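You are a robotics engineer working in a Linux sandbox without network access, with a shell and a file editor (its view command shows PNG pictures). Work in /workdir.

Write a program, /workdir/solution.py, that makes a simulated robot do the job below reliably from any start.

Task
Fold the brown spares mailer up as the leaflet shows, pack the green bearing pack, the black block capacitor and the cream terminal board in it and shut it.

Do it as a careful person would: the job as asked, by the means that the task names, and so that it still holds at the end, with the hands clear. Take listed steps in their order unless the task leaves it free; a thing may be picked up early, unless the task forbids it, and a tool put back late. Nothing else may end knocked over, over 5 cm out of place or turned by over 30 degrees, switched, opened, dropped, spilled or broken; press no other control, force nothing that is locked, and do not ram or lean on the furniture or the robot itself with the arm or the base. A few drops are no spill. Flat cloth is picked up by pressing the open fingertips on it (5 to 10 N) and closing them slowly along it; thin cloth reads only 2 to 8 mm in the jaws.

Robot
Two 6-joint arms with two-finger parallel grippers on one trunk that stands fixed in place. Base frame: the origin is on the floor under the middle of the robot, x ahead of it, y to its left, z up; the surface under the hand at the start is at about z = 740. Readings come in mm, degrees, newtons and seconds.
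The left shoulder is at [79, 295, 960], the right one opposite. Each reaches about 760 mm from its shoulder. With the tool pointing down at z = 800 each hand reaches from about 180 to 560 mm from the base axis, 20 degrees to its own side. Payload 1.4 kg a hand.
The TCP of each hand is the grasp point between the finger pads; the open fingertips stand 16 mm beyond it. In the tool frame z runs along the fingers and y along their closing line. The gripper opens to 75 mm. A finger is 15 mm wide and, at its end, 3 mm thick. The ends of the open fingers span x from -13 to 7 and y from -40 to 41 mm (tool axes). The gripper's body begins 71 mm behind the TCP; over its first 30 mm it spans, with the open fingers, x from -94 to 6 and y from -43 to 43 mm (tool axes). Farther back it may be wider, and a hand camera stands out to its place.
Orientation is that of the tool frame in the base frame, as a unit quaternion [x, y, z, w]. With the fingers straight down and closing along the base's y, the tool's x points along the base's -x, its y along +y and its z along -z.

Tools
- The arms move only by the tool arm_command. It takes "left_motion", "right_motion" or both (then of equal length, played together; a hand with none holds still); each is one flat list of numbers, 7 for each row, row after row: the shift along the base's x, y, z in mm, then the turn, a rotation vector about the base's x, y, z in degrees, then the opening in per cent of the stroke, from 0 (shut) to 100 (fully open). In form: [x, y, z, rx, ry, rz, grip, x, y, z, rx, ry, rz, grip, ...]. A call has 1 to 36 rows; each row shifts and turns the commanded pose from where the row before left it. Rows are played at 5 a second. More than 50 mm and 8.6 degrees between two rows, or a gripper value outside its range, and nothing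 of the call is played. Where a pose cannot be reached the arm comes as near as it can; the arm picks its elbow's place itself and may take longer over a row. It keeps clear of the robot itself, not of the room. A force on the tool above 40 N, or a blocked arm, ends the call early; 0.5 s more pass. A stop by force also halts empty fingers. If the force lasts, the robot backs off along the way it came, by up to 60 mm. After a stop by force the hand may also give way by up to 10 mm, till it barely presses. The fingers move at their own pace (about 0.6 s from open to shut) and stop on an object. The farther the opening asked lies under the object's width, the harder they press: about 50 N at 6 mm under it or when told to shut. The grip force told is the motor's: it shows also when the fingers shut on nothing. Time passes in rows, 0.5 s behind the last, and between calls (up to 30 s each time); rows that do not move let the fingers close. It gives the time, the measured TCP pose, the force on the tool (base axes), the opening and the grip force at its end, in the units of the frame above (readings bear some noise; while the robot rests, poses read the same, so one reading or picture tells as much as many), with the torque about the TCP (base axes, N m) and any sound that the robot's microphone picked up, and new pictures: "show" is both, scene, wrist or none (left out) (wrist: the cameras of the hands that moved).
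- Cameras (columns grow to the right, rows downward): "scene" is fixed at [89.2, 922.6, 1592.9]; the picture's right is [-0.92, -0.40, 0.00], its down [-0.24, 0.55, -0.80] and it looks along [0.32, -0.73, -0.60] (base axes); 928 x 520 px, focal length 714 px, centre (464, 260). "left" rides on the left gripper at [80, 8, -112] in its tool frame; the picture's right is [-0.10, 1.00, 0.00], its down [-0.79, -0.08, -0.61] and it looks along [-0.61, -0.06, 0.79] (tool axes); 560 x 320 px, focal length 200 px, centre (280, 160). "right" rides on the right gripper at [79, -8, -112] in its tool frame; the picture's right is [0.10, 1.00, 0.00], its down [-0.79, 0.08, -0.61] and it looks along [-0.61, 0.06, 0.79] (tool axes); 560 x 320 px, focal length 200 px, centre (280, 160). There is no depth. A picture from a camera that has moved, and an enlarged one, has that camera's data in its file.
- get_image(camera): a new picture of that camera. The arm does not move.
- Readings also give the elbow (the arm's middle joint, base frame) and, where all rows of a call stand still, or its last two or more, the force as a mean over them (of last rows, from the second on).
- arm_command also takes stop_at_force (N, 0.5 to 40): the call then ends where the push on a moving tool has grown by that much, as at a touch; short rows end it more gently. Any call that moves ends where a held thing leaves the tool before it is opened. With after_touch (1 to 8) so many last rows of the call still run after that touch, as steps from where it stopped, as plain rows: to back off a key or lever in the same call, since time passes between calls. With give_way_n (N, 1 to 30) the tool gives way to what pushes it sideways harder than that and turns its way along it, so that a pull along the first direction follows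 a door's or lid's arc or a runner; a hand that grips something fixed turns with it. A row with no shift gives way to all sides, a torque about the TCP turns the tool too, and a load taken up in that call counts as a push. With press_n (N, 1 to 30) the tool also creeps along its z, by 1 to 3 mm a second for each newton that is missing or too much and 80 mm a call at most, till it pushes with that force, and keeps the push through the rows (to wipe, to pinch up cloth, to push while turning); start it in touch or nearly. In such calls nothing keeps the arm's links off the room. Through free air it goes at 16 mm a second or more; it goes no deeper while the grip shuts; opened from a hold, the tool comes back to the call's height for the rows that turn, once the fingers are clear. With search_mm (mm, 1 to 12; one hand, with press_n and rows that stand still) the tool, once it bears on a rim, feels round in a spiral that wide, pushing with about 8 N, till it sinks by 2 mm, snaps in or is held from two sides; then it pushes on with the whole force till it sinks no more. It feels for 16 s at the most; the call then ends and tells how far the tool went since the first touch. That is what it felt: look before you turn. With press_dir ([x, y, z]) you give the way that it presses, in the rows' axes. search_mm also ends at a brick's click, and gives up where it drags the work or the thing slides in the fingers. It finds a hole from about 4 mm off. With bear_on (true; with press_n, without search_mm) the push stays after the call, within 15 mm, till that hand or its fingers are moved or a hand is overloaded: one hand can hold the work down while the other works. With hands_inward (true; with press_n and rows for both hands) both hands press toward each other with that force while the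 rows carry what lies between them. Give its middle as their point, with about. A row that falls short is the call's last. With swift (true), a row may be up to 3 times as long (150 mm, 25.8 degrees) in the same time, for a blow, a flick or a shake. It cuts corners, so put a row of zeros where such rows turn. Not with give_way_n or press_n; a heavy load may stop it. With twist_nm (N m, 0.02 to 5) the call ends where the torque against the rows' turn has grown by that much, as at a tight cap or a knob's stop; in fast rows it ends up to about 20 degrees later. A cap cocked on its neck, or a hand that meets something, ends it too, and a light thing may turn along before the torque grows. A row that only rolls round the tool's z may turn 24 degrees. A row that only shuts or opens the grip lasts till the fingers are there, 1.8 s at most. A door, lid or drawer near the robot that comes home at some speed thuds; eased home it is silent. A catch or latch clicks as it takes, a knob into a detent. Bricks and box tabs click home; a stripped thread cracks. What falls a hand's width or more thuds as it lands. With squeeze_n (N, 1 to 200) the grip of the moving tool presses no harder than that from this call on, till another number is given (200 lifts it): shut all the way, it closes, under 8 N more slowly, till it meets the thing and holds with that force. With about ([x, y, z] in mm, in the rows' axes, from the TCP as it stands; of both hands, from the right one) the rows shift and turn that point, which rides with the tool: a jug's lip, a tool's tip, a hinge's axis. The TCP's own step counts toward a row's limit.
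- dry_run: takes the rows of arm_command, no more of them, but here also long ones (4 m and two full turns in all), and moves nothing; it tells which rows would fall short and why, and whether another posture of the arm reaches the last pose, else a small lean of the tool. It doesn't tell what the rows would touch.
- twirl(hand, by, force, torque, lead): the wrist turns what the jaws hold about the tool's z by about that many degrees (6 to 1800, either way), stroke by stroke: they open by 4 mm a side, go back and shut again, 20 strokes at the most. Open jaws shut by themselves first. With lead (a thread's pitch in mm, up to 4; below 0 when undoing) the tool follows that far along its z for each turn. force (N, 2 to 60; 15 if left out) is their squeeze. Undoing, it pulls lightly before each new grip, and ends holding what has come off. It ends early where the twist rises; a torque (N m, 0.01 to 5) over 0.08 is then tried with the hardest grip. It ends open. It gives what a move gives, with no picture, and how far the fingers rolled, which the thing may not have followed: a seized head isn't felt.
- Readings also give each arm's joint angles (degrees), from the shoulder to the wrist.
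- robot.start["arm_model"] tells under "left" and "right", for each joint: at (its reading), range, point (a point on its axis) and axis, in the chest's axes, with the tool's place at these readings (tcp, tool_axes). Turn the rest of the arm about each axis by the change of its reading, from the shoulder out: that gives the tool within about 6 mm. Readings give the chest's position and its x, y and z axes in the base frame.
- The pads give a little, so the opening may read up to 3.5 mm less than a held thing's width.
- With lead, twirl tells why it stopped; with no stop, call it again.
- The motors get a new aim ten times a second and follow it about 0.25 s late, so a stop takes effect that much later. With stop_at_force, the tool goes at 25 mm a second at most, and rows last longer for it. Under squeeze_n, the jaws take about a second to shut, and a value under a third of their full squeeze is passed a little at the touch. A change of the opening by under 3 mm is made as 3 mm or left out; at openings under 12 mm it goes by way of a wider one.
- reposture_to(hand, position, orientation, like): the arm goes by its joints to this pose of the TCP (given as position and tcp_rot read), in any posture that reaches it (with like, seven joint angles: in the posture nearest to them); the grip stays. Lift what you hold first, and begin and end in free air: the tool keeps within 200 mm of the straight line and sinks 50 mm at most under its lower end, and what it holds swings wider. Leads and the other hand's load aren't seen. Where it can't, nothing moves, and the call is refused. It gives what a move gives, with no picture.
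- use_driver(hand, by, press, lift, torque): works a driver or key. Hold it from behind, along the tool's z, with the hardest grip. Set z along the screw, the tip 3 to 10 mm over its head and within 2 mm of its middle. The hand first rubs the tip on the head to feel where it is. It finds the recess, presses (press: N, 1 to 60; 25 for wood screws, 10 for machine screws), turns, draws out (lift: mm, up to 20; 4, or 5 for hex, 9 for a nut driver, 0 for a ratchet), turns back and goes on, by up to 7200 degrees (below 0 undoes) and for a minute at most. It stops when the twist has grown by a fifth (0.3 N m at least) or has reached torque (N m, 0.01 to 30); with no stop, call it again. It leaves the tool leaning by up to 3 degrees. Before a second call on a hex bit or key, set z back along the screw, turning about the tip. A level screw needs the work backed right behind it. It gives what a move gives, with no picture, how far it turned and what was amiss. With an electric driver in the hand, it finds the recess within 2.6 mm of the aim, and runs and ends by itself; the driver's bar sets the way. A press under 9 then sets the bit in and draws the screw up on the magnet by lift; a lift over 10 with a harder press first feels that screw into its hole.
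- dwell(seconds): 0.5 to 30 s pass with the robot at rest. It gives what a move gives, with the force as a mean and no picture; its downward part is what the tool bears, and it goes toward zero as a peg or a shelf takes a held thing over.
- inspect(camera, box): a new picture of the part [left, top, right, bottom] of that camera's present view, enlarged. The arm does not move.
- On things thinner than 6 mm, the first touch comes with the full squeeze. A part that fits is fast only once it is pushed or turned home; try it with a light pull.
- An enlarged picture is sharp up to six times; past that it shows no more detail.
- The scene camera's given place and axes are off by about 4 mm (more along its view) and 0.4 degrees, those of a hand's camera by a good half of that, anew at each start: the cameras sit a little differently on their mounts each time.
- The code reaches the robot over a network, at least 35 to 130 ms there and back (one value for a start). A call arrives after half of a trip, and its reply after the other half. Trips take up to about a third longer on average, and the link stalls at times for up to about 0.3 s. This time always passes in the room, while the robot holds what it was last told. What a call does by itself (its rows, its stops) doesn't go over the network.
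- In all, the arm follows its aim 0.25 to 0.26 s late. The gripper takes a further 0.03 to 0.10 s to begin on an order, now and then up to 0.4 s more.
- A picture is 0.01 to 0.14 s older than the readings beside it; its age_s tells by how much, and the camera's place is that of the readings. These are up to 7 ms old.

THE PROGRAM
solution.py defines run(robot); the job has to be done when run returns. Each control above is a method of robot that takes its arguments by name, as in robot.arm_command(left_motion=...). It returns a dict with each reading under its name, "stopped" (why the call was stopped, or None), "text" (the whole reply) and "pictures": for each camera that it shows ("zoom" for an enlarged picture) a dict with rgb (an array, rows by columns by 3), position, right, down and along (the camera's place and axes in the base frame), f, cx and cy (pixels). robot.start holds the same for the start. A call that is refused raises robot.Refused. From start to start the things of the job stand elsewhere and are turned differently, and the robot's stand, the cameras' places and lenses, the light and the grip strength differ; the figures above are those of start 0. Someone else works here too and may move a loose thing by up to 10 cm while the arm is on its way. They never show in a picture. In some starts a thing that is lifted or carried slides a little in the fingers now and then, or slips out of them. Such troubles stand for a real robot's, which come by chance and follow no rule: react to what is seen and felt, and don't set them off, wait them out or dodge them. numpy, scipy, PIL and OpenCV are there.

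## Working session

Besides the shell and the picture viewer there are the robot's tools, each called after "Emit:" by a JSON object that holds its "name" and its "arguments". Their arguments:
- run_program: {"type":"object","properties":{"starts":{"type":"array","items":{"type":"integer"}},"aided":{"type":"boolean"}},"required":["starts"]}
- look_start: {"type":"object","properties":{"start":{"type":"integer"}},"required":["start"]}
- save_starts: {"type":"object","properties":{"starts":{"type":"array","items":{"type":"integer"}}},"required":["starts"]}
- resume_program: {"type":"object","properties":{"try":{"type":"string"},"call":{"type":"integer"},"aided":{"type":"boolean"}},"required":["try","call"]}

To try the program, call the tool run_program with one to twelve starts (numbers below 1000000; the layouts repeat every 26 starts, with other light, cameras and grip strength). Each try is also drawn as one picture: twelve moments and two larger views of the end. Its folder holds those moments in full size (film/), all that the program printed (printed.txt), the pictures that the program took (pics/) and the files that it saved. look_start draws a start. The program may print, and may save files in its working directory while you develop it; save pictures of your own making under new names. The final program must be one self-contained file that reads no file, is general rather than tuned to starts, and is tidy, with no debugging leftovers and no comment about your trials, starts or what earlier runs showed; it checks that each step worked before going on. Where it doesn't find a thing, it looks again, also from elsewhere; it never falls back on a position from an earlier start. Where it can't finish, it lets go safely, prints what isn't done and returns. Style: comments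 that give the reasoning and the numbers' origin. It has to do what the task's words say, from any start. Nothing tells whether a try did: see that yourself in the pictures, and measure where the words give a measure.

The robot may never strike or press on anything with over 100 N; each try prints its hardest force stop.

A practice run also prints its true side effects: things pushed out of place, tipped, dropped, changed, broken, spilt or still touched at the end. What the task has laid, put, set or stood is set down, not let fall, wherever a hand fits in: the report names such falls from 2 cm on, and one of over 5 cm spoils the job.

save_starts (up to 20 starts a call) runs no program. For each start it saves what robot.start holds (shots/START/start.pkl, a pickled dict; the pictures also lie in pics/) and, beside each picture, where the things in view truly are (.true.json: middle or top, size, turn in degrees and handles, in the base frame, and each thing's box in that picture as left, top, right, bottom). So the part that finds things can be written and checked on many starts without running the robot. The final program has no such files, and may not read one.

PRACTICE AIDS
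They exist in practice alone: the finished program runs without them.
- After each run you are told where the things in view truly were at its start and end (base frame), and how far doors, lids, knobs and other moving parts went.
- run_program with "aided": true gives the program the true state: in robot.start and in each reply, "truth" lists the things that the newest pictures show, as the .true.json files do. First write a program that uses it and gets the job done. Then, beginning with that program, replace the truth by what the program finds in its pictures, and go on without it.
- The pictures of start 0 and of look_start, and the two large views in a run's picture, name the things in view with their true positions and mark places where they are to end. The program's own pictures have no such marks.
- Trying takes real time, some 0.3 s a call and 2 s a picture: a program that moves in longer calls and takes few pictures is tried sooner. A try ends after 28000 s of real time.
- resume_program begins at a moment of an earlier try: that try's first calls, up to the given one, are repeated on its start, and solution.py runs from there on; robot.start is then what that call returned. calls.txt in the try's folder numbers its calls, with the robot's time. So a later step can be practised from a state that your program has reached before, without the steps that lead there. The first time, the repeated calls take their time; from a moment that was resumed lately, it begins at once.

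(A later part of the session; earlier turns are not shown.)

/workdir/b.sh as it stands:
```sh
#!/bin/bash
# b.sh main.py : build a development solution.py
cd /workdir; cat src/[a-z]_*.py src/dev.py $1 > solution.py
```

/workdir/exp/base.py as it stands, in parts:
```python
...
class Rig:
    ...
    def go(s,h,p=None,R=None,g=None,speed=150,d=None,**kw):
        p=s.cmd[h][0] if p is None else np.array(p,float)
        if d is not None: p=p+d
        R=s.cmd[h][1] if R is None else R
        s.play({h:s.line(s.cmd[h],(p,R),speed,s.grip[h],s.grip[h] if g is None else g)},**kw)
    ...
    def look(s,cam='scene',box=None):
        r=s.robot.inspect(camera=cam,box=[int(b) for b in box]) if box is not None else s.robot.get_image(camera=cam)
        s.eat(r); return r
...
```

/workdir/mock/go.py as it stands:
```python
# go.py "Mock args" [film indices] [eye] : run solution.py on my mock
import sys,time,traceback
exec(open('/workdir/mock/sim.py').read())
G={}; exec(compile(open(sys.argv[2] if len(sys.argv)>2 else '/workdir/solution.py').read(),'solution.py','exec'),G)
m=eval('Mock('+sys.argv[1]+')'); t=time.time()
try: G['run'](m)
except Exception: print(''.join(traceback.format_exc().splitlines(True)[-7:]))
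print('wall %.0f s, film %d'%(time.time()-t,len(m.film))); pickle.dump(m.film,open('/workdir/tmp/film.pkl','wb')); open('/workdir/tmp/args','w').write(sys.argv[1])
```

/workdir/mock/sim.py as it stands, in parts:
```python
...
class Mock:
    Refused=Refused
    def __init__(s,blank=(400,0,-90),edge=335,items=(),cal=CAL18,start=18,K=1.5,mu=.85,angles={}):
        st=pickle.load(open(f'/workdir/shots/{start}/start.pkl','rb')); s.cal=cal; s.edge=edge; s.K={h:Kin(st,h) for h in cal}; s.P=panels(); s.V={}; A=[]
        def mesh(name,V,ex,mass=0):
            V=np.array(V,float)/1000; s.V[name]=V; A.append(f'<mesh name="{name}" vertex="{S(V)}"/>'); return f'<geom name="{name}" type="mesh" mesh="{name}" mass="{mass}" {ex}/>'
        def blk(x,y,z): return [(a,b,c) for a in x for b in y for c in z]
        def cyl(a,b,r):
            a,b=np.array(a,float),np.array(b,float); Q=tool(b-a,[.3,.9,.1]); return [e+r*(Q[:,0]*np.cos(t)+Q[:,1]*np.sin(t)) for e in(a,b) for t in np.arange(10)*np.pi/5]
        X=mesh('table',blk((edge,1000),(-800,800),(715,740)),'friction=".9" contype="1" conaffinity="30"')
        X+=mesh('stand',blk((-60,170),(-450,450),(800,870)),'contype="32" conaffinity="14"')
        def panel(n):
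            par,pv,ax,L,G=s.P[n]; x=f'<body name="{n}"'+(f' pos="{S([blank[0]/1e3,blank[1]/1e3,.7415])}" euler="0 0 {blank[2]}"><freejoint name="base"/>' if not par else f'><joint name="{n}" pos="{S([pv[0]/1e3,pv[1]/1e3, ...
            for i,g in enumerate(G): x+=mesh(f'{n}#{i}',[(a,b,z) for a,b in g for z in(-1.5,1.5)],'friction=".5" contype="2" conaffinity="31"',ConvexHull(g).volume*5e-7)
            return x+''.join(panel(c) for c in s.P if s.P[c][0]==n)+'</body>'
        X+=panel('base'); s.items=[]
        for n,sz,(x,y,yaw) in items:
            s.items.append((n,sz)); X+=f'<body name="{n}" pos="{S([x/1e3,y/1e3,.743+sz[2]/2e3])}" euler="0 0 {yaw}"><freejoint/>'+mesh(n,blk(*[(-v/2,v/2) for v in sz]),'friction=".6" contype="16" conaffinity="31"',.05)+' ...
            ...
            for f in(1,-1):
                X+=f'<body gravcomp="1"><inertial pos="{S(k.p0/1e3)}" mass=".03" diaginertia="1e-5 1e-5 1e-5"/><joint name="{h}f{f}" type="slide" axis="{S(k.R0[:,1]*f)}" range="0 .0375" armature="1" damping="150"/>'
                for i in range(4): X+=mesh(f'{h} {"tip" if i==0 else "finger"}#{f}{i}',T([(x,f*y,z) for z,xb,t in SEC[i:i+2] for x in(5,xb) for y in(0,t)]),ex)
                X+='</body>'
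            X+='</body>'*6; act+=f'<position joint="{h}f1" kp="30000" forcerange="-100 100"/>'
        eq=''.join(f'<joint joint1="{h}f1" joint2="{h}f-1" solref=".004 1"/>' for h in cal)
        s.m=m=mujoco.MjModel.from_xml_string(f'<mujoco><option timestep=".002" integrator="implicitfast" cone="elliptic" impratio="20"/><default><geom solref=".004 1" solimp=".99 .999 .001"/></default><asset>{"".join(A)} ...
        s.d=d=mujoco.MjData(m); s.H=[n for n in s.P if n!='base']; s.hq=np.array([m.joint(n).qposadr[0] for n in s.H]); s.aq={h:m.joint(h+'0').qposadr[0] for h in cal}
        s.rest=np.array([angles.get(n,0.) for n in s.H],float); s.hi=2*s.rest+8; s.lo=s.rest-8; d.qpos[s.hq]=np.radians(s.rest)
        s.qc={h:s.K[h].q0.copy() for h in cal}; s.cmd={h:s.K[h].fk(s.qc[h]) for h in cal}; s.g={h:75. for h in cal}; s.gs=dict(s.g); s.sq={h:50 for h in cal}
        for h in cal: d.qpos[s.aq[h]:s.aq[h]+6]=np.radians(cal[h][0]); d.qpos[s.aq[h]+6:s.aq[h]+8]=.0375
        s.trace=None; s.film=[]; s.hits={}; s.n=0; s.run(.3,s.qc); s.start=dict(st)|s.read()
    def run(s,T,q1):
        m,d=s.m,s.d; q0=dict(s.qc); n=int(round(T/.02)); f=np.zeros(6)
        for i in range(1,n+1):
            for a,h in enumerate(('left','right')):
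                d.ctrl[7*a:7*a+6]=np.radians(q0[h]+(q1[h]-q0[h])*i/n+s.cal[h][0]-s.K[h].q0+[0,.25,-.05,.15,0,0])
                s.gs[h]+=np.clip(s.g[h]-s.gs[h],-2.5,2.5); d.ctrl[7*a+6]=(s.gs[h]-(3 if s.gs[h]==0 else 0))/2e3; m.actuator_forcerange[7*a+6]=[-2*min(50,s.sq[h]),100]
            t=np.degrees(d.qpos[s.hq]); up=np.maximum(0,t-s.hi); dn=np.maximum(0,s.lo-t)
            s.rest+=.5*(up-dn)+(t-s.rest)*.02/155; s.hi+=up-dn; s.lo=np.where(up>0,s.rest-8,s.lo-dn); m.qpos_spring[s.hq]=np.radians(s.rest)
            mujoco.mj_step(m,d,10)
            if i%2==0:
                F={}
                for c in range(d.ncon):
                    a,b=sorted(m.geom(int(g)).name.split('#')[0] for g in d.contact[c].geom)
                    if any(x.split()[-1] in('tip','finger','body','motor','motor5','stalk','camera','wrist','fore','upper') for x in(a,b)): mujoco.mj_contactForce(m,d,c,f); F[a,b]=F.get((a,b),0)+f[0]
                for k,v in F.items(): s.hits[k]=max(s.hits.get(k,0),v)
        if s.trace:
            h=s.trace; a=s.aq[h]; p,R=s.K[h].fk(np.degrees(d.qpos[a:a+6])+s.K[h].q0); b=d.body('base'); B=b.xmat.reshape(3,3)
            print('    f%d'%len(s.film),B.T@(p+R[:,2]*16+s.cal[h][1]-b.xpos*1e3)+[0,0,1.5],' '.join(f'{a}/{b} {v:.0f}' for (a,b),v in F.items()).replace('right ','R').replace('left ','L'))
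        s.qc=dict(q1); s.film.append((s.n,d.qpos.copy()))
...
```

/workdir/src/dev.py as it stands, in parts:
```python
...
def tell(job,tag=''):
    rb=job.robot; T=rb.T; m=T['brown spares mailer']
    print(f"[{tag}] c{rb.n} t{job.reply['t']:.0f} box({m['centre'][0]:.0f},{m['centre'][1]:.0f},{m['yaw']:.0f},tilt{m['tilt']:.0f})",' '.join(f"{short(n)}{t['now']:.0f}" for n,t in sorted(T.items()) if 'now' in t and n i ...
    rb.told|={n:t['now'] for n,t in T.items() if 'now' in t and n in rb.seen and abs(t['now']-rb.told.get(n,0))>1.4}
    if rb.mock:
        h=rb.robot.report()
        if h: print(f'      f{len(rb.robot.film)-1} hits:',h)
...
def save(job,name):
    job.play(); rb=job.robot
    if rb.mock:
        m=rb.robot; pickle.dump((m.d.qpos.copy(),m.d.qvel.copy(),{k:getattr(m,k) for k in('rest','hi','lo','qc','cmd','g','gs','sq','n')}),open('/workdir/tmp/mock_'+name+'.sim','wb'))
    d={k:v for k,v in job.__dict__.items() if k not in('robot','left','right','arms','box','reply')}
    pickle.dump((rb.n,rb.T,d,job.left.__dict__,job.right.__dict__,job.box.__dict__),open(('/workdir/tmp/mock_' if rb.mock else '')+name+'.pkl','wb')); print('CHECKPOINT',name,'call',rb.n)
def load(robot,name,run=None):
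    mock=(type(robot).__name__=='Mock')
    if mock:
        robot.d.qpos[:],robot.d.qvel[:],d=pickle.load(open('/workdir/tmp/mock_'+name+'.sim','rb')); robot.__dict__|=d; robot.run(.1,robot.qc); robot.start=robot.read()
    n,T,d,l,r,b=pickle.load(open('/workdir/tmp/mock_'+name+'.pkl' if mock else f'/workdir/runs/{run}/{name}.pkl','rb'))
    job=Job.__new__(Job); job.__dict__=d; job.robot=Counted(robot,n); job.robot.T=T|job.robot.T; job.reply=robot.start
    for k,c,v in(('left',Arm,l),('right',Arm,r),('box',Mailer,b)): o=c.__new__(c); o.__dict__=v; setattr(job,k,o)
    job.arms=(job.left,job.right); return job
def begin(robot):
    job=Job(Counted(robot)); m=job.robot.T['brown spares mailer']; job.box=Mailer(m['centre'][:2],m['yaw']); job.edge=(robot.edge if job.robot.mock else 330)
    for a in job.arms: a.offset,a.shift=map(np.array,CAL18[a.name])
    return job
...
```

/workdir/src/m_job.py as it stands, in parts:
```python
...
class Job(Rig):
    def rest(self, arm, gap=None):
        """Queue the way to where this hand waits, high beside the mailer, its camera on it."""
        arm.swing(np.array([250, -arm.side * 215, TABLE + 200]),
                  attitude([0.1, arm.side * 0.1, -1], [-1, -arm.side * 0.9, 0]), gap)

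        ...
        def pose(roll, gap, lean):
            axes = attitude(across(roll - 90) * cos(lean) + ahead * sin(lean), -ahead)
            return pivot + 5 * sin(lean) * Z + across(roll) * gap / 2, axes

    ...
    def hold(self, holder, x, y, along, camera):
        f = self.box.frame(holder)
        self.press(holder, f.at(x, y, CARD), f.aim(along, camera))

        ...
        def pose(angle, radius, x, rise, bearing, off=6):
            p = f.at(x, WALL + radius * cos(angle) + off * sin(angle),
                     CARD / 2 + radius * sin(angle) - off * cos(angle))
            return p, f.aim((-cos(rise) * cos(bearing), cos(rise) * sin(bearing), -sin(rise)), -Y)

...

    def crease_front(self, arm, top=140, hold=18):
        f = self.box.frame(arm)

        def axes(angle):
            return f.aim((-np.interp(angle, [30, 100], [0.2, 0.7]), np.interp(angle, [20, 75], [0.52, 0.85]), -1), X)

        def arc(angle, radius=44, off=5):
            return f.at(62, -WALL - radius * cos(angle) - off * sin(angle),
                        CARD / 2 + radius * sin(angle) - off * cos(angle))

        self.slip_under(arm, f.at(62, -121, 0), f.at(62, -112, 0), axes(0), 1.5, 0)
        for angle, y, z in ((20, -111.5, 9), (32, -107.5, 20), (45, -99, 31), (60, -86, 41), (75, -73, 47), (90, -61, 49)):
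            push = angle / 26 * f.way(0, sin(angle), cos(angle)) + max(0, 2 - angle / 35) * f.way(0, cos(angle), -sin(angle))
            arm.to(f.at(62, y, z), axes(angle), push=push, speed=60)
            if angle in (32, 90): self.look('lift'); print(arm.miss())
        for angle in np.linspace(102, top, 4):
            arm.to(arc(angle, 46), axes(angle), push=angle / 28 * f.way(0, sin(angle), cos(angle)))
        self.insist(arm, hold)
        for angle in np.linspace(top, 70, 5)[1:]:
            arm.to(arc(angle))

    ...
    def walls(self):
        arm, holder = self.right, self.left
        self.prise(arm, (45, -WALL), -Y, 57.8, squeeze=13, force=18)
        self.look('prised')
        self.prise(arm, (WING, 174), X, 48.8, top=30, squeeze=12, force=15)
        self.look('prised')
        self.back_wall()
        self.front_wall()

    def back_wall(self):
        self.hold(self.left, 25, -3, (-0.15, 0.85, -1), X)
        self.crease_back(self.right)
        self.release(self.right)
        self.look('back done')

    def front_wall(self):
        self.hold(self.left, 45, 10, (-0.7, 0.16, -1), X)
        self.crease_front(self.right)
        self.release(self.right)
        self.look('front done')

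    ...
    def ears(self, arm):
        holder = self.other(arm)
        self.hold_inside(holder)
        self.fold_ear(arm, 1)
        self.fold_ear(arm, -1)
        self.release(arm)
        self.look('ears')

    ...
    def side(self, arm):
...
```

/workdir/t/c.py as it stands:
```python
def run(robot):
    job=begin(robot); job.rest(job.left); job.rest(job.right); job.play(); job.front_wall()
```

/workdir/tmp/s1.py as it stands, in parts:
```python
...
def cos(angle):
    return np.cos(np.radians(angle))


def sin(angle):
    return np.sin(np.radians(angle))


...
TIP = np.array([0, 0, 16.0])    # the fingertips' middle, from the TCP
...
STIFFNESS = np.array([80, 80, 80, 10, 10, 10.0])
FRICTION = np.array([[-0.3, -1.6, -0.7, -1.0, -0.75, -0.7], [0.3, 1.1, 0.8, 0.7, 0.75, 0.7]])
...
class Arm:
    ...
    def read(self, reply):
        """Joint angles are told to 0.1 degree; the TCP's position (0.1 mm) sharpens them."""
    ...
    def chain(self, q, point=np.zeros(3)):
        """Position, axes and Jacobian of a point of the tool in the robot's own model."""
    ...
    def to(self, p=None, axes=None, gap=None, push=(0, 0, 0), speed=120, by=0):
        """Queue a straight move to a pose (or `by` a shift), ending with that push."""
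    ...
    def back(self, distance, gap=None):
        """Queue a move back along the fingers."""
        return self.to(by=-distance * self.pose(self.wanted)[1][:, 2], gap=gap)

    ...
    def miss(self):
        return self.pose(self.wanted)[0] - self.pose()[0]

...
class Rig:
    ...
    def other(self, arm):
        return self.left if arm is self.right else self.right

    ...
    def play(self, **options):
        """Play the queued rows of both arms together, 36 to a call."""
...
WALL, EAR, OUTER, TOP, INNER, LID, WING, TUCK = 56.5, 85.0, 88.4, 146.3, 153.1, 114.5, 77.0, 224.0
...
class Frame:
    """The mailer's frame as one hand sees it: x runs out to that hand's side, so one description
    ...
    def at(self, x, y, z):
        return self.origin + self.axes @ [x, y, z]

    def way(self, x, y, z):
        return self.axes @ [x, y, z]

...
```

```bash
cd /workdir && python3 - <<'E'
import re
s=open('mock/sim.py').read()
s=s.replace("K=1.5,mu=.85,angles={})","K=1.5,mu=.85,angles={},mt=.9)").replace("""'friction=".9" contype="1" conaffinity="30"'""","""f'friction="{mt}" contype="1" conaffinity="30"'""")
open('mock/sim.py','w').write(s)
E
cat > mk.sh <<'E'
#!/bin/bash
# mk.sh main.py "mock args"
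cd /workdir; cat src/[a-z]_*.py src/dev.py $1 > tmp/s1.py; OMP_NUM_THREADS=1 timeout 550 python3 mock/go.py "$2" tmp/s1.py
E
chmod +x mk.sh; ./mk.sh t/c.py "blank=(417,-2,-84),edge=330,K=1.3,mt=.5,mu=1,angles={'front wall':14,'back wall':84,'lid':-8}"; ./mk.sh t/c.py "blank=(417,-2,-84),edge=330,K=1.8,mt=.7,mu=1,angles={'front wall':14,'back wall':84,'lid':-8}"
```

```text
felt -6.813650108833405
hover miss [ 0.1  0.2 -0. ]
[under] c7 t10 box(417,-2,-84,tilt0) BW83 FW13 lid-9
      f38 hits: base/Ltip 17
under miss [ 0.1 -0.7 -0. ]
[lift] c8 t11 box(417,-2,-84,tilt0) FW32
      f41 hits: base/Ltip 16, front wall/Rtip 2
[-2.8 -1.  -1.5]
[lift] c9 t13 box(419,-2,-83,tilt0) FW88
      f50 hits: base/Ltip 28, front wall/Rtip 4
[-1.5 -1.5 -1.8]
short 1.2267865819398074 push [ 3.2  0.3 -3.8]
[flat] c10 t14 box(419,-2,-83,tilt0) FW135 LFE-2 RFE-2
      f55 hits: base/Ltip 17, front wall/Rtip 7
[front done] c12 t38 box(419,-2,-83,tilt0) FW72
      f83 hits: base/Ltip 17, front wall/Rtip 7
wall 40 s, film 84
felt -6.813650108833405
hover miss [ 0.1  0.2 -0. ]
[under] c7 t10 box(417,-2,-84,tilt0) BW83 FW14 lid-9
      f38 hits: base/Ltip 17, front wall/Rtip 1
under miss [ 0.1 -0.6 -0.1]
[lift] c8 t11 box(417,-2,-84,tilt0) FW31
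      f41 hits: base/Ltip 18, front wall/Rtip 2
[-2.3 -0.8 -0.7]
[lift] c9 t13 box(420,-1,-83,tilt0) FW85
      f50 hits: base/Ltip 31, front wall/Rtip 5
[-0.1 -1.3 -1.6]
short 1.6979829372399105 push [ 3.2  0.3 -3.8]
[flat] c10 t14 box(420,-1,-83,tilt0) FW133
      f55 hits: base/Ltip 16, front wall/Rtip 8
[front done] c12 t38 box(420,-1,-83,tilt0) FW72
      f83 hits: base/Ltip 17, front wall/Rtip 8
wall 32 s, film 84
```

```bash
cd /workdir && python3 -c "
import cv2,numpy as np
I=[cv2.imread(f'runs/034_start18/z{n:03d}.png') for n in (70,72,74,76)]
print(I[0].shape)
h,w=I[0].shape[:2]
C=[cv2.resize(i[int(h*.38):,int(w*.15):int(w*.55)],None,fx=1.6,fy=1.6,interpolation=cv2.INTER_CUBIC) for i in I]
C=[(255*(c/255.)**.6).astype('u1') for c in C]
cv2.imwrite('tmp/m.png',np.vstack([np.hstack(C[:2]),np.hstack(C[2:])]))"
```

```text
(520, 928, 3)
```

View /workdir/tmp/m.png

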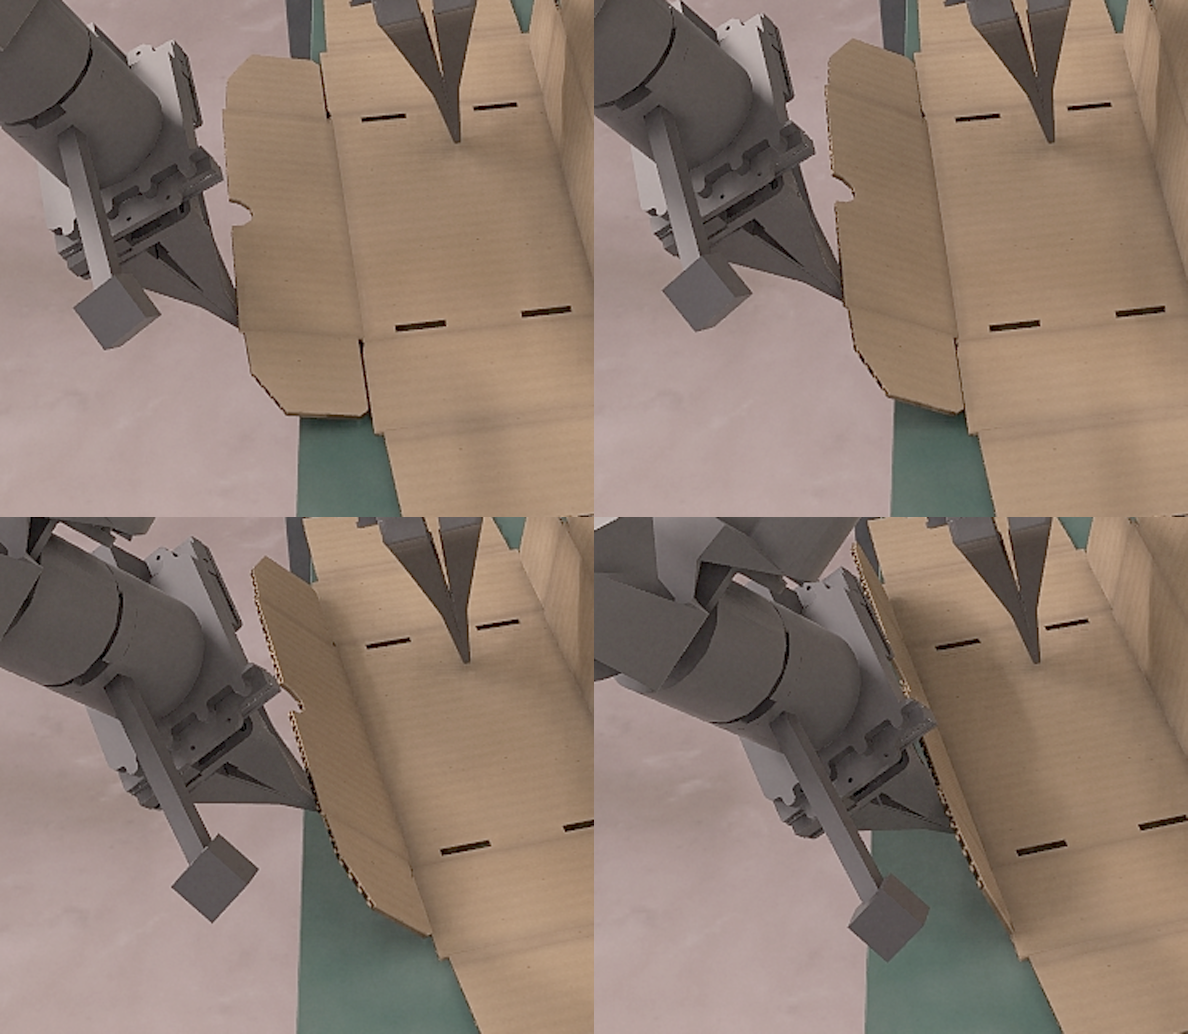

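```bash
cd /workdir && cat >> src/dev.py <<'E'

def probe(job,arm,tag='',pic=False):
    job.play(); c=job.box.centre.copy(),job.box.yaw
    if pic: job.look(tag)
    else:
        if not job.robot.mock: job.robot.inspect(camera='scene',box=[300,150,630,400])
        tell(job,tag)
    m=job.robot.T['brown spares mailer']; f=Frame(m['centre'][:2],m['yaw'],arm.side); job.box.centre,job.box.yaw=c
    for a in (arm,job.other(arm)):
        J=a.chain(a.q+a.offset,TIP)[2]; lag=np.where(a.heading>0,a.friction[1],a.friction[0])*(a.heading!=0)
        tau=np.radians(a.aim-a.q-lag)*STIFFNESS; w=1/(STIFFNESS*np.abs(FRICTION).mean(0)); F=np.linalg.lstsq(J[:3].T/1000*w[:,None],tau*w,rcond=None)[0]
        print('     ',a.name[0],'tip',f.axes.T@(a.pose()[0]-f.origin),'miss',f.axes.T@a.miss(),'F',f.axes.T@F,'read',-f.axes.T@np.array(job.reply[a.name+'_wrist_force']),*(('dq',a.wanted-a.q) if a is arm else ()))
Job.probe=probe
E
python3 - <<'E'
s=open('/workdir/src/m_job.py').read()
s=s.replace("            if angle in (32, 90): self.look('lift'); print(arm.miss())\n","            self.probe(arm, angle, True)\n")
s=s.replace("self.hold(self.left, 25, -3, (-0.15, 0.85, -1), X)","self.hold(self.left, -15, -3, (-0.15, 0.85, -1), X)")
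s=s.replace("""        self.look('prised')
        self.back_wall()
        self.front_wall()""","""        self.look('prised'); save(self, 'prised')
        self.back_wall(); save(self, 'back')
        self.front_wall()""")
s=s.replace("self.hold(self.left, 45, 10, (-0.7, 0.16, -1), X)","self.hold(self.left, 25, 5, (-0.7, 0.16, -1), X)")
s=s.replace("return f.at(62, -WALL - radius * cos(angle) - off * sin(angle),","return f.at(x, -WALL - radius * cos(angle) - off * sin(angle),")
s=s.replace("f.at(62, -121, 0), f.at(62, -112, 0)","f.at(x, -121, 0), f.at(x, -112, 0)").replace("arm.to(f.at(62, y, z), axes(angle)","arm.to(f.at(x, y, z), axes(angle)").replace("def crease_front(self, arm, top=140, hold=18):","def crease_front(self, arm, top=140, hold=18, x=40):")
open('/workdir/src/m_job.py','w').write(s)
E
cat > t/a.py <<'E'
def run(robot):
    job=load(robot,'placed','028_start18')
    job.walls(); save(job,'walls')
E
cat > t/c.py <<'E'
def run(robot):
    job=begin(robot); job.rest(job.left); job.rest(job.right); job.play(); job.back_wall(); job.front_wall()
E
./mk.sh t/c.py "blank=(409,-6,-88),edge=330,K=1.3,angles={'front wall':14,'right lid wing':13}" | cut -c1-200; ./b.sh t/a.py
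```

```text
felt 0.27198381479310507
hover miss [ 0.1  0.  -0.3]
[under] c5 t10 box(409,-6,-88,tilt0) FW13 RLW40
      f42 hits: base/Ltip 14, Rlid wing/Rtip 2, Rtip/table 4
under miss [1.6 0.7 1.7]
[lift] c6 t12 box(409,-6,-88,tilt0) BW58 lid19 RLW28
      f49 hits: base/Ltip 17, Rlid wing/Rtip 2
[down] c7 t13 box(409,-6,-88,tilt0) BW20 lid3 RLW17
      f55 hits: base/Ltip 16, Rlid wing/Rtip 2
[in] c8 t14 box(409,-6,-88,tilt0) BW13 lid-0 RLW37
      f58 hits: base/Ltip 21, Rfinger/Rlid wing 5
[lift] c9 t16 box(404,-4,-89,tilt0) BW77 lid4 RLW17
      f65 hits: back wall/Rtip 3, base/Ltip 31, lid/Rtip 5, Rfinger/Rlid wing 5, Rlid wing/Rtip 3
short 7.432340009785395 push [-2.9 -0.1 -3.7]
short 5.111004300314384 push [-4.3 -0.1 -5.5]
short 2.8241461502179552 push [-5.2 -0.2 -6.7]
[flat] c13 t20 box(402,-4,-89,tilt0) BW134 lid-9 RLW9
      f78 hits: back wall/Rtip 8, base/Ltip 43, Lbody/Rlid wing 1, Lwrist/tuck 1
[back done] c15 t44 box(402,-4,-89,tilt0) BW71 lid-1 RLW16
      f110 hits: back wall/Rtip 8, base/Ltip 17, Lbody/Rlid wing 1, Lwrist/tuck 2
felt -7.014282779418442
hover miss [0.1 0.1 0.1]
[under] c21 t52 box(402,-4,-89,tilt0) 
      f141 hits: base/Ltip 16, front wall/Rtip 0
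under miss [ 0.3 -1.  -0. ]
[20] c22 t53 box(402,-4,-89,tilt0) FW19
      f143 hits: base/Ltip 16, front wall/Rtip 1
      r tip [  38.8 -110.6    9.7] miss [ 1.2 -0.9 -0.7] F [0.2 1.1 0.9] read [0. 0. 0.] dq [0.1 0.1 0.  0.2 0.1 0.1]
      l tip [-26.    3.2   6.1] miss [1.  1.8 0.1] F [  0.3   0.3 -14.6] read [0. 0. 0.]
[32] c23 t54 box(402,-4,-89,tilt0) FW32
      f145 hits: base/Ltip 16, front wall/Rtip 2
      r tip [  38.7 -104.9   21.4] miss [ 1.3 -2.6 -1.4] F [0.  0.8 0.9] read [0. 0. 0.] dq [ 0.1 -0.   0.2  0.3 -0.3  0.1]
      l tip [-26.    3.2   6.1] miss [1.  1.8 0.1] F [  0.3   0.3 -14.6] read [0. 0. 0.]
[45] c24 t55 box(402,-4,-89,tilt0) FW43
      f148 hits: base/Ltip 25, front wall/Rtip 2
      r tip [ 38.2 -98.   32. ] miss [ 1.8 -1.1 -1. ] F [0.1 1.8 0.3] read [0. 0. 0.] dq [-0.  -0.   0.2  0.3 -0.1 -0. ]
      l tip [-26.    3.1   6.1] miss [1.  1.8 0.1] F [  0.3   0.3 -14.6] read [0. 0. 0.]
[60] c25 t56 box(402,-4,-89,tilt0) FW61
      f151 hits: base/Ltip 15, front wall/Rtip 3
      r tip [ 37.7 -84.4  43.3] miss [ 2.3 -1.7 -2.3] F [-0.   2.4  0.1] read [0. 0. 0.] dq [-0.1  0.1  0.2  0.3 -0.2  0. ]
      l tip [-26.    3.1   6.1] miss [1.  1.8 0.1] F [  0.3   0.3 -14.6] read [0. 0. 0.]
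[75] c26 t56 box(402,-4,-89,tilt0) FW75
      f154 hits: base/Ltip 16, front wall/Rtip 3
      r tip [ 37.8 -73.6  48.3] miss [ 2.   0.6 -1. ] F [0.1 3.3 0.6] read [0. 0. 0.] dq [-0.1  0.2  0.1 -0.2  0.3 -0.1]
      l tip [-26.    3.1   6.1] miss [1.  1.8 0.1] F [  0.3   0.3 -14.6] read [0. 0. 0.]
[90] c27 t57 box(402,-4,-89,tilt0) FW90
      f157 hits: base/Ltip 17, front wall/Rtip 4
      r tip [ 37.8 -61.3  50.7] miss [ 1.9  0.4 -1.1] F [ 0.   3.9 -0.2] read [0. 0. 0.] dq [-0.1  0.2  0.1 -0.1  0.3 -0.1]
      l tip [-26.    3.1   6.1] miss [1.  1.8 0.1] F [  0.3   0.3 -14.6] read [0. 0. 0.]
short 8.348880383752734 push [ 3.2  0.  -3.8]
short 7.0199756637293085 push [ 4.8  0.  -5.7]
short 5.8297892689859685 push [ 6.2  0.1 -7.4]
[flat] c31 t61 box(403,-4,-89,tilt0) FW133
      f168 hits: base/Ltip 17, front wall/Lfinger 13, front wall/Rtip 22
[front done] c33 t85 box(403,-4,-89,tilt0) FW76
      f198 hits: base/Ltip 37, front wall/Lfinger 12, front wall/Rtip 20
wall 79 s, film 199
```

```bash
cd /workdir && sed -i 's/self.hold(self.left, -15, -3, (-0.15, 0.85, -1), X)/self.hold(self.left, 10, -3, (-0.15, 0.85, -1), X)/; s/self.hold(self.left, 25, 5, (-0.7, 0.16, -1), X)/self.hold(self.left, 25, 12, (-0.7, 0.16, -1), X)/' src/m_job.py && ./b.sh t/a.py
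```

```text
(no output)
```

Emit:
{"name": "resume_program", "arguments": {"try": "028_start18", "call": 18, "aided": true}}

```text
start 18: the program ran to its end; ended at 169 s after 68 calls; force stops 0; side effects: none; picture: runs/035_start18/film.png
truly, at the start (base frame, mm): brown spares mailer middle [469.0, -72.0, 741.0], turned -87.0 degrees; green bearing pack middle [523.0, 262.0, 749.0], turned -70.0 degrees; brown spares mailer inside top [473.0, -72.0, 743.0], turned -87.0 degrees; black block capacitor middle [696.0, 104.0, 750.0], turned 13.0 degrees; cream terminal board middle [407.0, -386.0, 751.0], turned -152.0 degrees; brown spares mailer right front ear middle [391.0, -186.0, 741.0], turned to -0.0 degrees (shut 90.0, open 0.0); brown spares mailer front wall middle [384.0, -76.0, 741.0], turned to 0.0 degrees (shut 90.0, open 0.0); brown spares mailer right outer wall middle [475.0, -189.0, 741.0], turned to -0.0 degrees (shut 90.0, open 0.0); brown spares mailer left front ear middle [380.0, 33.0, 741.0], turned to -0.0 degrees (shut 90.0, open 0.0); brown spares mailer right wall top middle [477.0, -222.0, 741.0], turned to 0.0 degrees (shut 90.0, open 0.0); brown spares mailer right inner wall middle [478.0, -254.0, 741.0], turned to 0.0 degrees (shut 90.0, open 0.0); brown spares mailer left outer wall middle [463.0, 45.0, 741.0], turned to -0.0 degrees (shut 90.0, open 0.0); brown spares mailer right back ear middle [559.0, -178.0, 741.0], turned to 0.0 degrees (shut 90.0, open 0.0); brown spares mailer back wall middle [555.0, -68.0, 741.0], turned to -0.0 degrees (shut 90.0, open 0.0); brown spares mailer left wall top middle [462.0, 78.0, 741.0], turned to 0.0 degrees (shut 90.0, open 0.0); brown spares mailer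 left inner wall middle [460.0, 109.0, 741.0], turned to 0.0 degrees (shut 90.0, open 0.0)
truly, at the end (base frame, mm): brown spares mailer middle [416.0, -4.0, 741.0], turned -85.0 degrees; green bearing pack middle [523.0, 263.0, 749.0], turned -70.0 degrees; brown spares mailer inside top [420.0, -4.0, 743.0], turned -85.0 degrees; black block capacitor middle [697.0, 124.0, 750.0], turned -4.0 degrees; cream terminal board middle [407.0, -386.0, 751.0], turned -152.0 degrees; brown spares mailer right front ear middle [365.0, -118.0, 769.0], turned to -0.5 degrees (shut 90.0, open 0.0); brown spares mailer left front ear middle [347.0, 101.0, 769.0], turned to -0.5 degrees (shut 90.0, open 0.0); brown spares mailer left inner wall middle [402.0, 177.0, 742.0], turned to 0.1 degrees (shut 90.0, open 0.0); brown spares mailer left wall top middle [404.0, 146.0, 742.0], turned to -0.1 degrees (shut 90.0, open 0.0); brown spares mailer right inner wall middle [430.0, -185.0, 742.0], turned to 0.0 degrees (shut 90.0, open 0.0); brown spares mailer right wall top middle [428.0, -153.0, 742.0], turned to 0.0 degrees (shut 90.0, open 0.0); brown spares mailer left lid wing middle [489.0, 101.0, 853.0], turned to 0.1 degrees (shut 90.0, open 0.0); brown spares mailer left outer wall middle [407.0, 113.0, 742.0], turned to 0.1 degrees (shut 90.0, open 0.0); brown spares mailer right lid wing middle [498.0, -95.0, 854.0], turned to 18.7 degrees (shut 90.0, open 0.0); brown spares mailer right outer wall middle [425.0, -121.0, 742.0], turned to 0.0 degrees (shut 90.0, open 0.0); brown spares mailer front wall middle [356.0, -9.0, 770.0], turned to 82.9 degrees (shut 90.0, open 0.0)
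truly, parts that move: brown spares mailer right front ear turns from 90 (shut) to 0 (open) degrees: -0 at the start, -9.3 to 0.1 on the way, -0.5 at the end; brown spares mailer front wall turns from 90 (shut) to 0 (open) degrees: 0 at the start, 0 to 139.3 on the way, 82.9 at the end; brown spares mailer right outer wall turns from 90 (shut) to 0 (open) degrees: -0 at the start, -0 to 0.3 on the way, 0 at the end; brown spares mailer left front ear turns from 90 (shut) to 0 (open) degrees: -0 at the start, -9.3 to 0.3 on the way, -0.5 at the end; brown spares mailer right wall top turns from 90 (shut) to 0 (open) degrees: 0 at the start, 0 to 0.1 on the way, 0 at the end; brown spares mailer right inner wall turns from 90 (shut) to 0 (open) degrees: 0 at the start, 0 to 0.1 on the way, 0 at the end; brown spares mailer left outer wall turns from 90 (shut) to 0 (open) degrees: -0 at the start, -0 to 0.9 on the way, 0.1 at the end; brown spares mailer right back ear turns from 90 (shut) to 0 (open) degrees: 0 at the start, -8.9 to 1.4 on the way, 1.4 at the end
0) RLW35
under miss [1.1 1.8 1.4]
[lift] c47 t90 box(412,-6,-88,tilt0) BW52 lid6 RLW40
[down] c49 t92 box(412,-6,-88,tilt0) BW20 lid1 RLW19
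[in] c51 t93 box(413,-5,-88,tilt0) RLW29
[lift] c53 t95 box(415,-3,-86,tilt0) BW84 RLW19
short 10.61054511590279 push [-2.9 -0.1 -3.7]
short 7.259392402035766 push [-4.8 -0.1 -6.1]
short 5.079227132455961 push [-6.1 -0.1 -7.8]
[flat] c58 t100 box(415,-3,-86,tilt0) BW137 LBE-5 lid-15 RBE-5
  !! 60 the left forearm leant on something, up to 4 N
[back done] c61 t126 box(415,-3,-86,tilt0) 
CHECKPOINT back call 61
felt -11.01045405893243
hover miss [-0.4 -0.4 -0.7]
[under] c69 t135 box(415,-4,-86,tilt0) BW80 LBE-1 lid-5
under miss [-0.4 -1.5  0.2]
[20] c71 t136 box(415,-4,-86,tilt0) FW21
      r tip [  37.7 -108.4   11.4] miss [ 1.3 -3.  -2.4] F [-0.   0.1  2.8] read [-0.2  2.2  4.9] dq [ 0.3  0.3  0.4 -0.1  0.1 -0.1]
      l tip [-31.5   6.    3.2] miss [5.5 6.1 3. ] F [  0.6   0.5 -13.7] read [  4.5   4.1 -21.7]
[32] c73 t137 box(415,-4,-86,tilt0) FW29
      r tip [  36.5 -106.6   20.5] miss [ 2.5 -0.8 -0.5] F [ 0.5 -0.8  5.5] read [ 4.2 -2.6  4.9] dq [ 0.4  0.2  0.4 -0.2  1.1 -0.2]
      l tip [-31.5   6.    3.2] miss [5.5 6.1 3. ] F [  0.6   0.5 -13.7] read [  5.1   4.  -21. ]
[45] c75 t139 box(415,-4,-86,tilt0) FW37
      r tip [  38.8 -101.5   29.9] miss [0.2 2.6 1.1] F [-0.1  2.   2.2] read [ 6.  -0.5  5. ] dq [ 0.   0.2  0.4 -1.3  0.7 -0.6]
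      l tip [-31.5   6.1   3.1] miss [5.5 6.  3.1] F [  0.6   0.5 -13.7] read [  5.1   4.  -21.8]
[60] c77 t140 box(415,-4,-86,tilt0) FW43
      r tip [ 39.3 -96.7  35.3] miss [-0.3 10.8  5.7] F [-0.6  6.7 -1.7] read [4.7 4.2 2.7] dq [-0.6  0.3 -0.2 -2.2  1.3 -1.3]
      l tip [-31.4   6.1   3.1] miss [5.4 5.9 3.1] F [  0.7   0.5 -14. ] read [  4.    3.9 -21.9]
[75] c79 t141 box(415,-4,-86,tilt0) FW63
      r tip [ 39.6 -78.6  41.7] miss [-0.6  5.6  5.3] F [-0.9  5.8 -0.7] read [ 0.7  6.2 -6.3] dq [-0.4 -0.2  0.4 -1.9  0.4 -1. ]
      l tip [-31.4   6.2   3.1] miss [5.4 5.9 3.1] F [  0.7   0.5 -14. ] read [  4.1   4.5 -22.2]
[90] c81 t142 box(415,-4,-86,tilt0) FW74
      r tip [ 41.1 -69.5  39.9] miss [-2.   8.5  9.1] F [-0.4  5.5 -0. ] read [ 2.   5.4 -5.9] dq [-0.3 -0.4  0.1 -2.1  0.7 -0.9]
      l tip [-31.4   6.2   3.1] miss [5.4 5.9 3.1] F [  0.7   0.5 -14. ] read [  5.9   4.5 -21.6]
short 1.1731040109509614 push [ 3.2  0.2 -3.8]
[flat] c83 t144 box(415,-4,-86,tilt0) FW137 LFE-4 RBE1 RFE-4
[front done] c86 t169 box(416,-4,-85,tilt0) FW83 LFE-0 RFE-0
CHECKPOINT walls call 86
```

```bash
cd /workdir
python3 - <<'E'
s=open('/workdir/mock/sim.py').read()
s=s.replace("m.qpos_spring[s.hq]=np.radians(s.rest)","m.qpos_spring[s.hq]=np.radians(s.rest); D=np.abs(t-s.rest)+1e-3; m.jnt_stiffness[s.hj]=s.M*(np.tanh(D/12)+D/300)/np.radians(D)")
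s=s.replace("s.rest=np.array([angles","s.hj=np.array([m.joint(n).id for n in s.H]); s.M=np.array([s.P[n][3]*K/1e3 for n in s.H]); s.rest=np.array([angles").replace("K=1.5,mu=.85","K=1.05,mu=.9")
open('/workdir/mock/sim.py','w').write(s)
s=open('/workdir/src/m_job.py').read()
s=s.replace("push = angle / 26 * f.way(0, sin(angle), cos(angle)) + max(0, 2 - angle / 35) * f.way(0, cos(angle), -sin(angle))","push = (2.2 + angle / 35) * f.way(0, sin(angle), cos(angle)) + max(0, 1.5 - angle / 50) * f.way(0, cos(angle), -sin(angle))")
s=s.replace("            self.probe(arm, angle, True)\n","        self.probe(arm, angle, True)\n")
s=s.replace("push=angle / 28 * f.way(0, sin(angle), cos(angle)))","push=5 * f.way(0, sin(angle), cos(angle)))")
open('/workdir/src/m_job.py','w').write(s)
E
cat > t/b.py <<'E'
def run(robot):
    job=begin(robot); job.rest(job.left); job.rest(job.right); job.play(); job.ears(job.right); job.ears(job.left); save(job,'ears')
E
sed -i 's/job.back_wall(); //' t/c.py
(./mk.sh t/c.py "blank=(417,-2,-84),edge=330,angles={'front wall':14,'back wall':84,'lid':-8}" | cut -c1-200 ) ; ./mk.sh t/b.py "blank=(416,-4,-85),edge=330,angles={'front wall':84,'back wall':84,'lid':-3,'right lid wing':18}" | cut -c1-200
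```

```text
felt -7.363776675790097
hover miss [0.2 0.2 0.1]
[under] c7 t10 box(417,-2,-84,tilt0) BW84 FW14 lid-8
      f38 hits: base/Ltip 16
under miss [-0.2 -0.4 -0.1]
[90] c8 t13 box(418,-2,-84,tilt0) FW93
      f49 hits: base/Ltip 30, front wall/Rtip 6
      r tip [ 39.  -58.6  52.1] miss [ 0.9 -3.7 -3.1] F [0.1 3.9 0.3] read [0. 0. 0.] dq [ 0.1  0.   0.3  0.4 -0.4  0. ]
      l tip [-26.1   9.2   6. ] miss [1.2 1.9 0.2] F [  0.4   0.3 -14.6] read [0. 0. 0.]
short 1.2406960671235916 push [ 3.2  0.3 -3.8]
[flat] c9 t14 box(418,-2,-84,tilt0) FW136 LFE-2 RFE-2
      f54 hits: base/Ltip 18, front wall/Rtip 7
[front done] c11 t37 box(419,-2,-84,tilt0) FW73 LFE-0 RFE-0
      f81 hits: base/Ltip 33, front wall/Rtip 7
wall 23 s, film 82
short -1.2764991569874575 push [0.9 0.5 0. ]
[flat] c3 t9 box(416,-4,-85,tilt0) BW83 FW84 lid-3 RBE153 RLW18
      f37 hits: base/Ltip 18, Rback ear/Rtip 3
[ear off] c5 t14 box(416,-4,-85,tilt0) RBE75
      f45 hits: base/Ltip 17, Rback ear/Rtip 3
short 1.587407507865079 push [-1.   0.4  0. ]
[flat] c7 t19 box(416,-4,-85,tilt0) RFE147
      f64 hits: base/Ltip 17, Rfront ear/Rtip 4
[ear off] c9 t24 box(416,-4,-85,tilt0) RFE72
      f72 hits: base/Ltip 17, Rfront ear/Rtip 2
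[ears] c10 t29 box(416,-4,-85,tilt0) 
      f92 hits: base/Ltip 16
short -1.383882853384059 push [ 1.  -0.4  0. ]
[flat] c12 t35 box(416,-4,-85,tilt0) LBE153
      f121 hits: base/Rtip 18, Lback ear/Ltip 4
[ear off] c14 t41 box(416,-4,-85,tilt0) LBE75
      f129 hits: base/Rtip 17, Lback ear/Ltip 3
short 0.4673778318343527 push [-0.9 -0.5  0. ]
[flat] c16 t45 box(416,-4,-85,tilt0) LFE149
      f148 hits: base/Rtip 17, Lfront ear/Ltip 3
[ear off] c18 t51 box(416,-4,-85,tilt0) LFE73
      f156 hits: base/Rtip 17, Lfront ear/Ltip 2
[ears] c19 t55 box(416,-4,-85,tilt0) 
      f175 hits: base/Rtip 16
CHECKPOINT ears call 19
wall 36 s, film 176
```

```bash
cd /workdir && cat > t/a.py <<'E'
def run(robot):
    job=load(robot,'walls','035_start18')
    job.ears(job.right); job.ears(job.left); save(job,'ears')
E
./b.sh t/a.py; cat > t/c.py <<'E'
def run(robot):
    job=load(robot,'ears'); job.side(job.right); save(job,'s1'); job.side(job.left); save(job,'s2')
E
(./mk.sh t/c.py "blank=(416,-4,-85),edge=330" > tmp/o.txt 2>&1 &)
```

```text
(no output)
```

Emit:
{"name": "resume_program", "arguments": {"try": "035_start18", "call": 86, "aided": true}}

```text
start 18: the program ran to its end; ended at 234 s after 33 calls; force stops 0; side effects: none; picture: runs/036_start18/film.png
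truly, at the start (base frame, mm): brown spares mailer middle [469.0, -72.0, 741.0], turned -87.0 degrees; green bearing pack middle [523.0, 262.0, 749.0], turned -70.0 degrees; brown spares mailer inside top [473.0, -72.0, 743.0], turned -87.0 degrees; black block capacitor middle [696.0, 104.0, 750.0], turned 13.0 degrees; cream terminal board middle [407.0, -386.0, 751.0], turned -152.0 degrees; brown spares mailer right front ear middle [391.0, -186.0, 741.0], turned to -0.0 degrees (shut 90.0, open 0.0); brown spares mailer front wall middle [384.0, -76.0, 741.0], turned to 0.0 degrees (shut 90.0, open 0.0); brown spares mailer right outer wall middle [475.0, -189.0, 741.0], turned to -0.0 degrees (shut 90.0, open 0.0); brown spares mailer left front ear middle [380.0, 33.0, 741.0], turned to -0.0 degrees (shut 90.0, open 0.0); brown spares mailer right wall top middle [477.0, -222.0, 741.0], turned to 0.0 degrees (shut 90.0, open 0.0); brown spares mailer right inner wall middle [478.0, -254.0, 741.0], turned to 0.0 degrees (shut 90.0, open 0.0); brown spares mailer left outer wall middle [463.0, 45.0, 741.0], turned to -0.0 degrees (shut 90.0, open 0.0); brown spares mailer right back ear middle [559.0, -178.0, 741.0], turned to 0.0 degrees (shut 90.0, open 0.0); brown spares mailer back wall middle [555.0, -68.0, 741.0], turned to -0.0 degrees (shut 90.0, open 0.0); brown spares mailer left wall top middle [462.0, 78.0, 741.0], turned to 0.0 degrees (shut 90.0, open 0.0); brown spares mailer left inner wall middle [460.0, 109.0, 741.0], turned to 0.0 degrees (shut 90.0, open 0.0)
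truly, at the end (base frame, mm): brown spares mailer middle [417.0, -4.0, 741.0], turned -86.0 degrees; green bearing pack middle [523.0, 263.0, 749.0], turned -70.0 degrees; brown spares mailer inside top [421.0, -4.0, 743.0], turned -86.0 degrees; black block capacitor middle [697.0, 124.0, 750.0], turned -4.0 degrees; cream terminal board middle [407.0, -386.0, 751.0], turned -152.0 degrees; brown spares mailer left front ear middle [370.0, 80.0, 775.0], turned to 84.5 degrees (shut 90.0, open 0.0); brown spares mailer right front ear middle [384.0, -94.0, 775.0], turned to 83.9 degrees (shut 90.0, open 0.0); brown spares mailer left inner wall middle [402.0, 177.0, 742.0], turned to 0.1 degrees (shut 90.0, open 0.0); brown spares mailer left wall top middle [405.0, 145.0, 742.0], turned to -0.1 degrees (shut 90.0, open 0.0); brown spares mailer right inner wall middle [431.0, -185.0, 742.0], turned to 0.0 degrees (shut 90.0, open 0.0); brown spares mailer left outer wall middle [407.0, 113.0, 742.0], turned to 0.1 degrees (shut 90.0, open 0.0); brown spares mailer right wall top middle [428.0, -153.0, 742.0], turned to -0.0 degrees (shut 90.0, open 0.0); brown spares mailer right outer wall middle [426.0, -121.0, 742.0], turned to 0.0 degrees (shut 90.0, open 0.0); brown spares mailer front wall middle [353.0, -9.0, 769.0], turned to 74.7 degrees (shut 90.0, open 0.0); brown spares mailer left back ear middle [452.0, 86.0, 776.0], turned to 84.8 degrees (shut 90.0, open 0.0); brown spares mailer left lid wing middle [509.0, 102.0, 846.0], turned to 0.1 degrees (shut 90.0, open 0.0)
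truly, parts that move: brown spares mailer right front ear turns from 90 (shut) to 0 (open) degrees: -0 at the start, -9.3 to 147.4 on the way, 83.9 at the end; brown spares mailer front wall turns from 90 (shut) to 0 (open) degrees: 0 at the start, 0 to 139.3 on the way, 74.7 at the end; brown spares mailer right outer wall turns from 90 (shut) to 0 (open) degrees: -0 at the start, -0 to 0.3 on the way, 0 at the end; brown spares mailer left front ear turns from 90 (shut) to 0 (open) degrees: -0 at the start, -9.3 to 149.5 on the way, 84.5 at the end; brown spares mailer right wall top turns from 90 (shut) to 0 (open) degrees: 0 at the start, 0 to 0.1 on the way, -0 at the end; brown spares mailer right inner wall turns from 90 (shut) to 0 (open) degrees: 0 at the start, 0 to 0.1 on the way, 0 at the end; brown spares mailer left outer wall turns from 90 (shut) to 0 (open) degrees: -0 at the start, -0 to 0.9 on the way, 0.1 at the end; brown spares mailer right back ear turns from 90 (shut) to 0 (open) degrees: 0 at the start, -8.9 to 151.2 on the way, 87.5 at the end
short -5.618217890602507 push [0.9 0.5 0. ]
[flat] c92 t179 box(416,-4,-86,tilt0) BW67 FW83 RBE150 RLW19
[ear off] c95 t186 box(416,-4,-86,tilt0) RBE88
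short -1.6089444088910618 push [-1.   0.4  0. ]
[flat] c98 t190 box(416,-4,-86,tilt0) FW76 RFE146
[ear off] c101 t197 box(416,-4,-86,tilt0) RFE84
[ears] c103 t202 box(416,-4,-86,tilt0) 
short -1.875882657136166 push [ 1.  -0.4  0. ]
[flat] c108 t211 box(416,-4,-86,tilt0) BW70 LBE146
[ear off] c111 t217 box(416,-4,-86,tilt0) LBE85
short -4.552100608789068 push [-0.9 -0.5  0. ]
[flat] c114 t222 box(416,-4,-86,tilt0) LFE148
[ear off] c117 t229 box(417,-4,-86,tilt0) LFE84
[ears] c119 t234 box(417,-4,-86,tilt0) 
CHECKPOINT ears call 119
```

```bash
cd /workdir; cut -c1-220 tmp/o.txt
```

```text
lean 30
gap 71.5 miss [ 0.7 -0.  -0.5]
[rolled] c23 t9 box(416,-3,-85,tilt0) BW84 FW85 LBE75 LFE73 lid-3 RBE75 RFE90 RIW6 RLW18
      f37 hits: Rfinger/Rfront ear 7, Rinner wall/Rtip 16, Router wall/Rtip 27, Rtip/table 22
gap 44.3
[prised] c24 t12 box(417,11,-88,tilt0) RFE73
      f53 hits: Rback ear/Rfinger 1, Rfinger/Rfront ear 4, Router wall/Rtip 25, Rtip/Rwall top 1
felt 0.32754862030303444
hover miss [ 0.1 -0.  -0.5]
[under] c28 t20 box(417,11,-88,tilt0) RIW3 RWT-3
      f83 hits: base/Ltip 17, Rinner wall/Rtip 10, Rtip/table 6
under miss [-0.2 20.2  5.3]
[raised] c29 t23 box(418,12,-87,tilt0) 
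      f97 hits: base/Ltip 28, Rinner wall/Rtip 35, Rtip/table 48
[roll 46] c30 t24 box(420,52,-82,tilt0) RIW52 ROW10 RWT48
      f101 hits: base/Ltip 42, Rinner wall/Rtip 44, Rtip/table 29
[roll 22] c31 t25 box(420,52,-82,tilt0) ROW2 RWT71
      f108 hits: base/Ltip 22, Rinner wall/Rtip 2
[roll 7] c32 t26 box(420,52,-82,tilt0) RIW55 ROW0 RWT74
      f112 hits: base/Ltip 19, Rinner wall/Rtip 2
[rolled] c33 t28 box(420,52,-82,tilt0) FW83 RIW30 ROW2 RWT107
      f116 hits: base/Ltip 25, Rfront ear/Rtip 48, Rinner wall/Rtip 38
opening 22.5
[pinched] c34 t29 box(420,52,-82,tilt0) RIW37 ROW0 RWT102
      f122 hits: base/Ltip 22, Rfront ear/Rtip 32, Rinner wall/Rtip 28
[side] c36 t35 box(420,52,-82,tilt0) RFE70 RIW31 ROW2 RWT52
      f147 hits: base/Ltip 31, Rfront ear/Rtip 51, Rinner wall/Rtip 39
CHECKPOINT s1 call 36
lean 30
gap 70.0 miss [ 0.8  0.4 -0.4]
[rolled] c40 t43 box(421,50,-80,tilt0) LFE81 LIW37
      f183 hits: Lfinger/Lfront ear 6, Linner wall/Ltip 41, Louter wall/Ltip 43, Ltip/Lwall top 24, Ltip/table 25
gap 51.7
[prised] c41 t47 box(423,43,-79,tilt0) LFE73 LIW15
      f200 hits: Lfinger/Lfront ear 5, Linner wall/Ltip 30
felt 0.28219352183752733
hover miss [ 0.3  0.1 -0.3]
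[under] c45 t54 box(423,43,-79,tilt0) LIW20 LWT4
      f231 hits: base/Rtip 22, Linner wall/Ltip 6, Ltip/table 5
under miss [-3.6 -5.2 -0.5]
[raised] c46 t57 box(423,43,-79,tilt0) LBE87 LFE87 LIW32 LOW75 LWT64
      f245 hits: base/Rtip 28, Lfinger/Linner wall 50, Linner wall/Ltip 62
[roll 46] c47 t58 box(423,43,-79,tilt0) LWT77
      f249 hits: base/Rtip 16, Linner wall/Ltip 6
[roll 22] c48 t60 box(423,43,-79,tilt0) LBE89 LFE89 LIW36 LOW84 LWT81
      f256 hits: base/Rtip 16, Linner wall/Ltip 6
[roll 7] c49 t61 box(423,42,-79,tilt0) FW85 LIW50 LWT74
      f260 hits: base/Rtip 25, Linner wall/Ltip 6
[rolled] c50 t62 box(423,41,-79,tilt0) LIW68 LOW88 LWT81
      f264 hits: base/Rtip 48, Linner wall/Ltip 8
opening -1.0
[pinched] c51 t64 box(423,41,-79,tilt0) LIW76 LWT74
      f270 hits: base/Rtip 25, Linner wall/Ltip 3
[side] c53 t69 box(423,42,-79,tilt0) FW83 LBE78 LFE79 LIW45 LOW42 LWT46
      f294 hits: base/Rtip 35, Lfinger/Linner wall 1, Linner wall/Ltip 8
CHECKPOINT s2 call 53
wall 30 s, film 295
```

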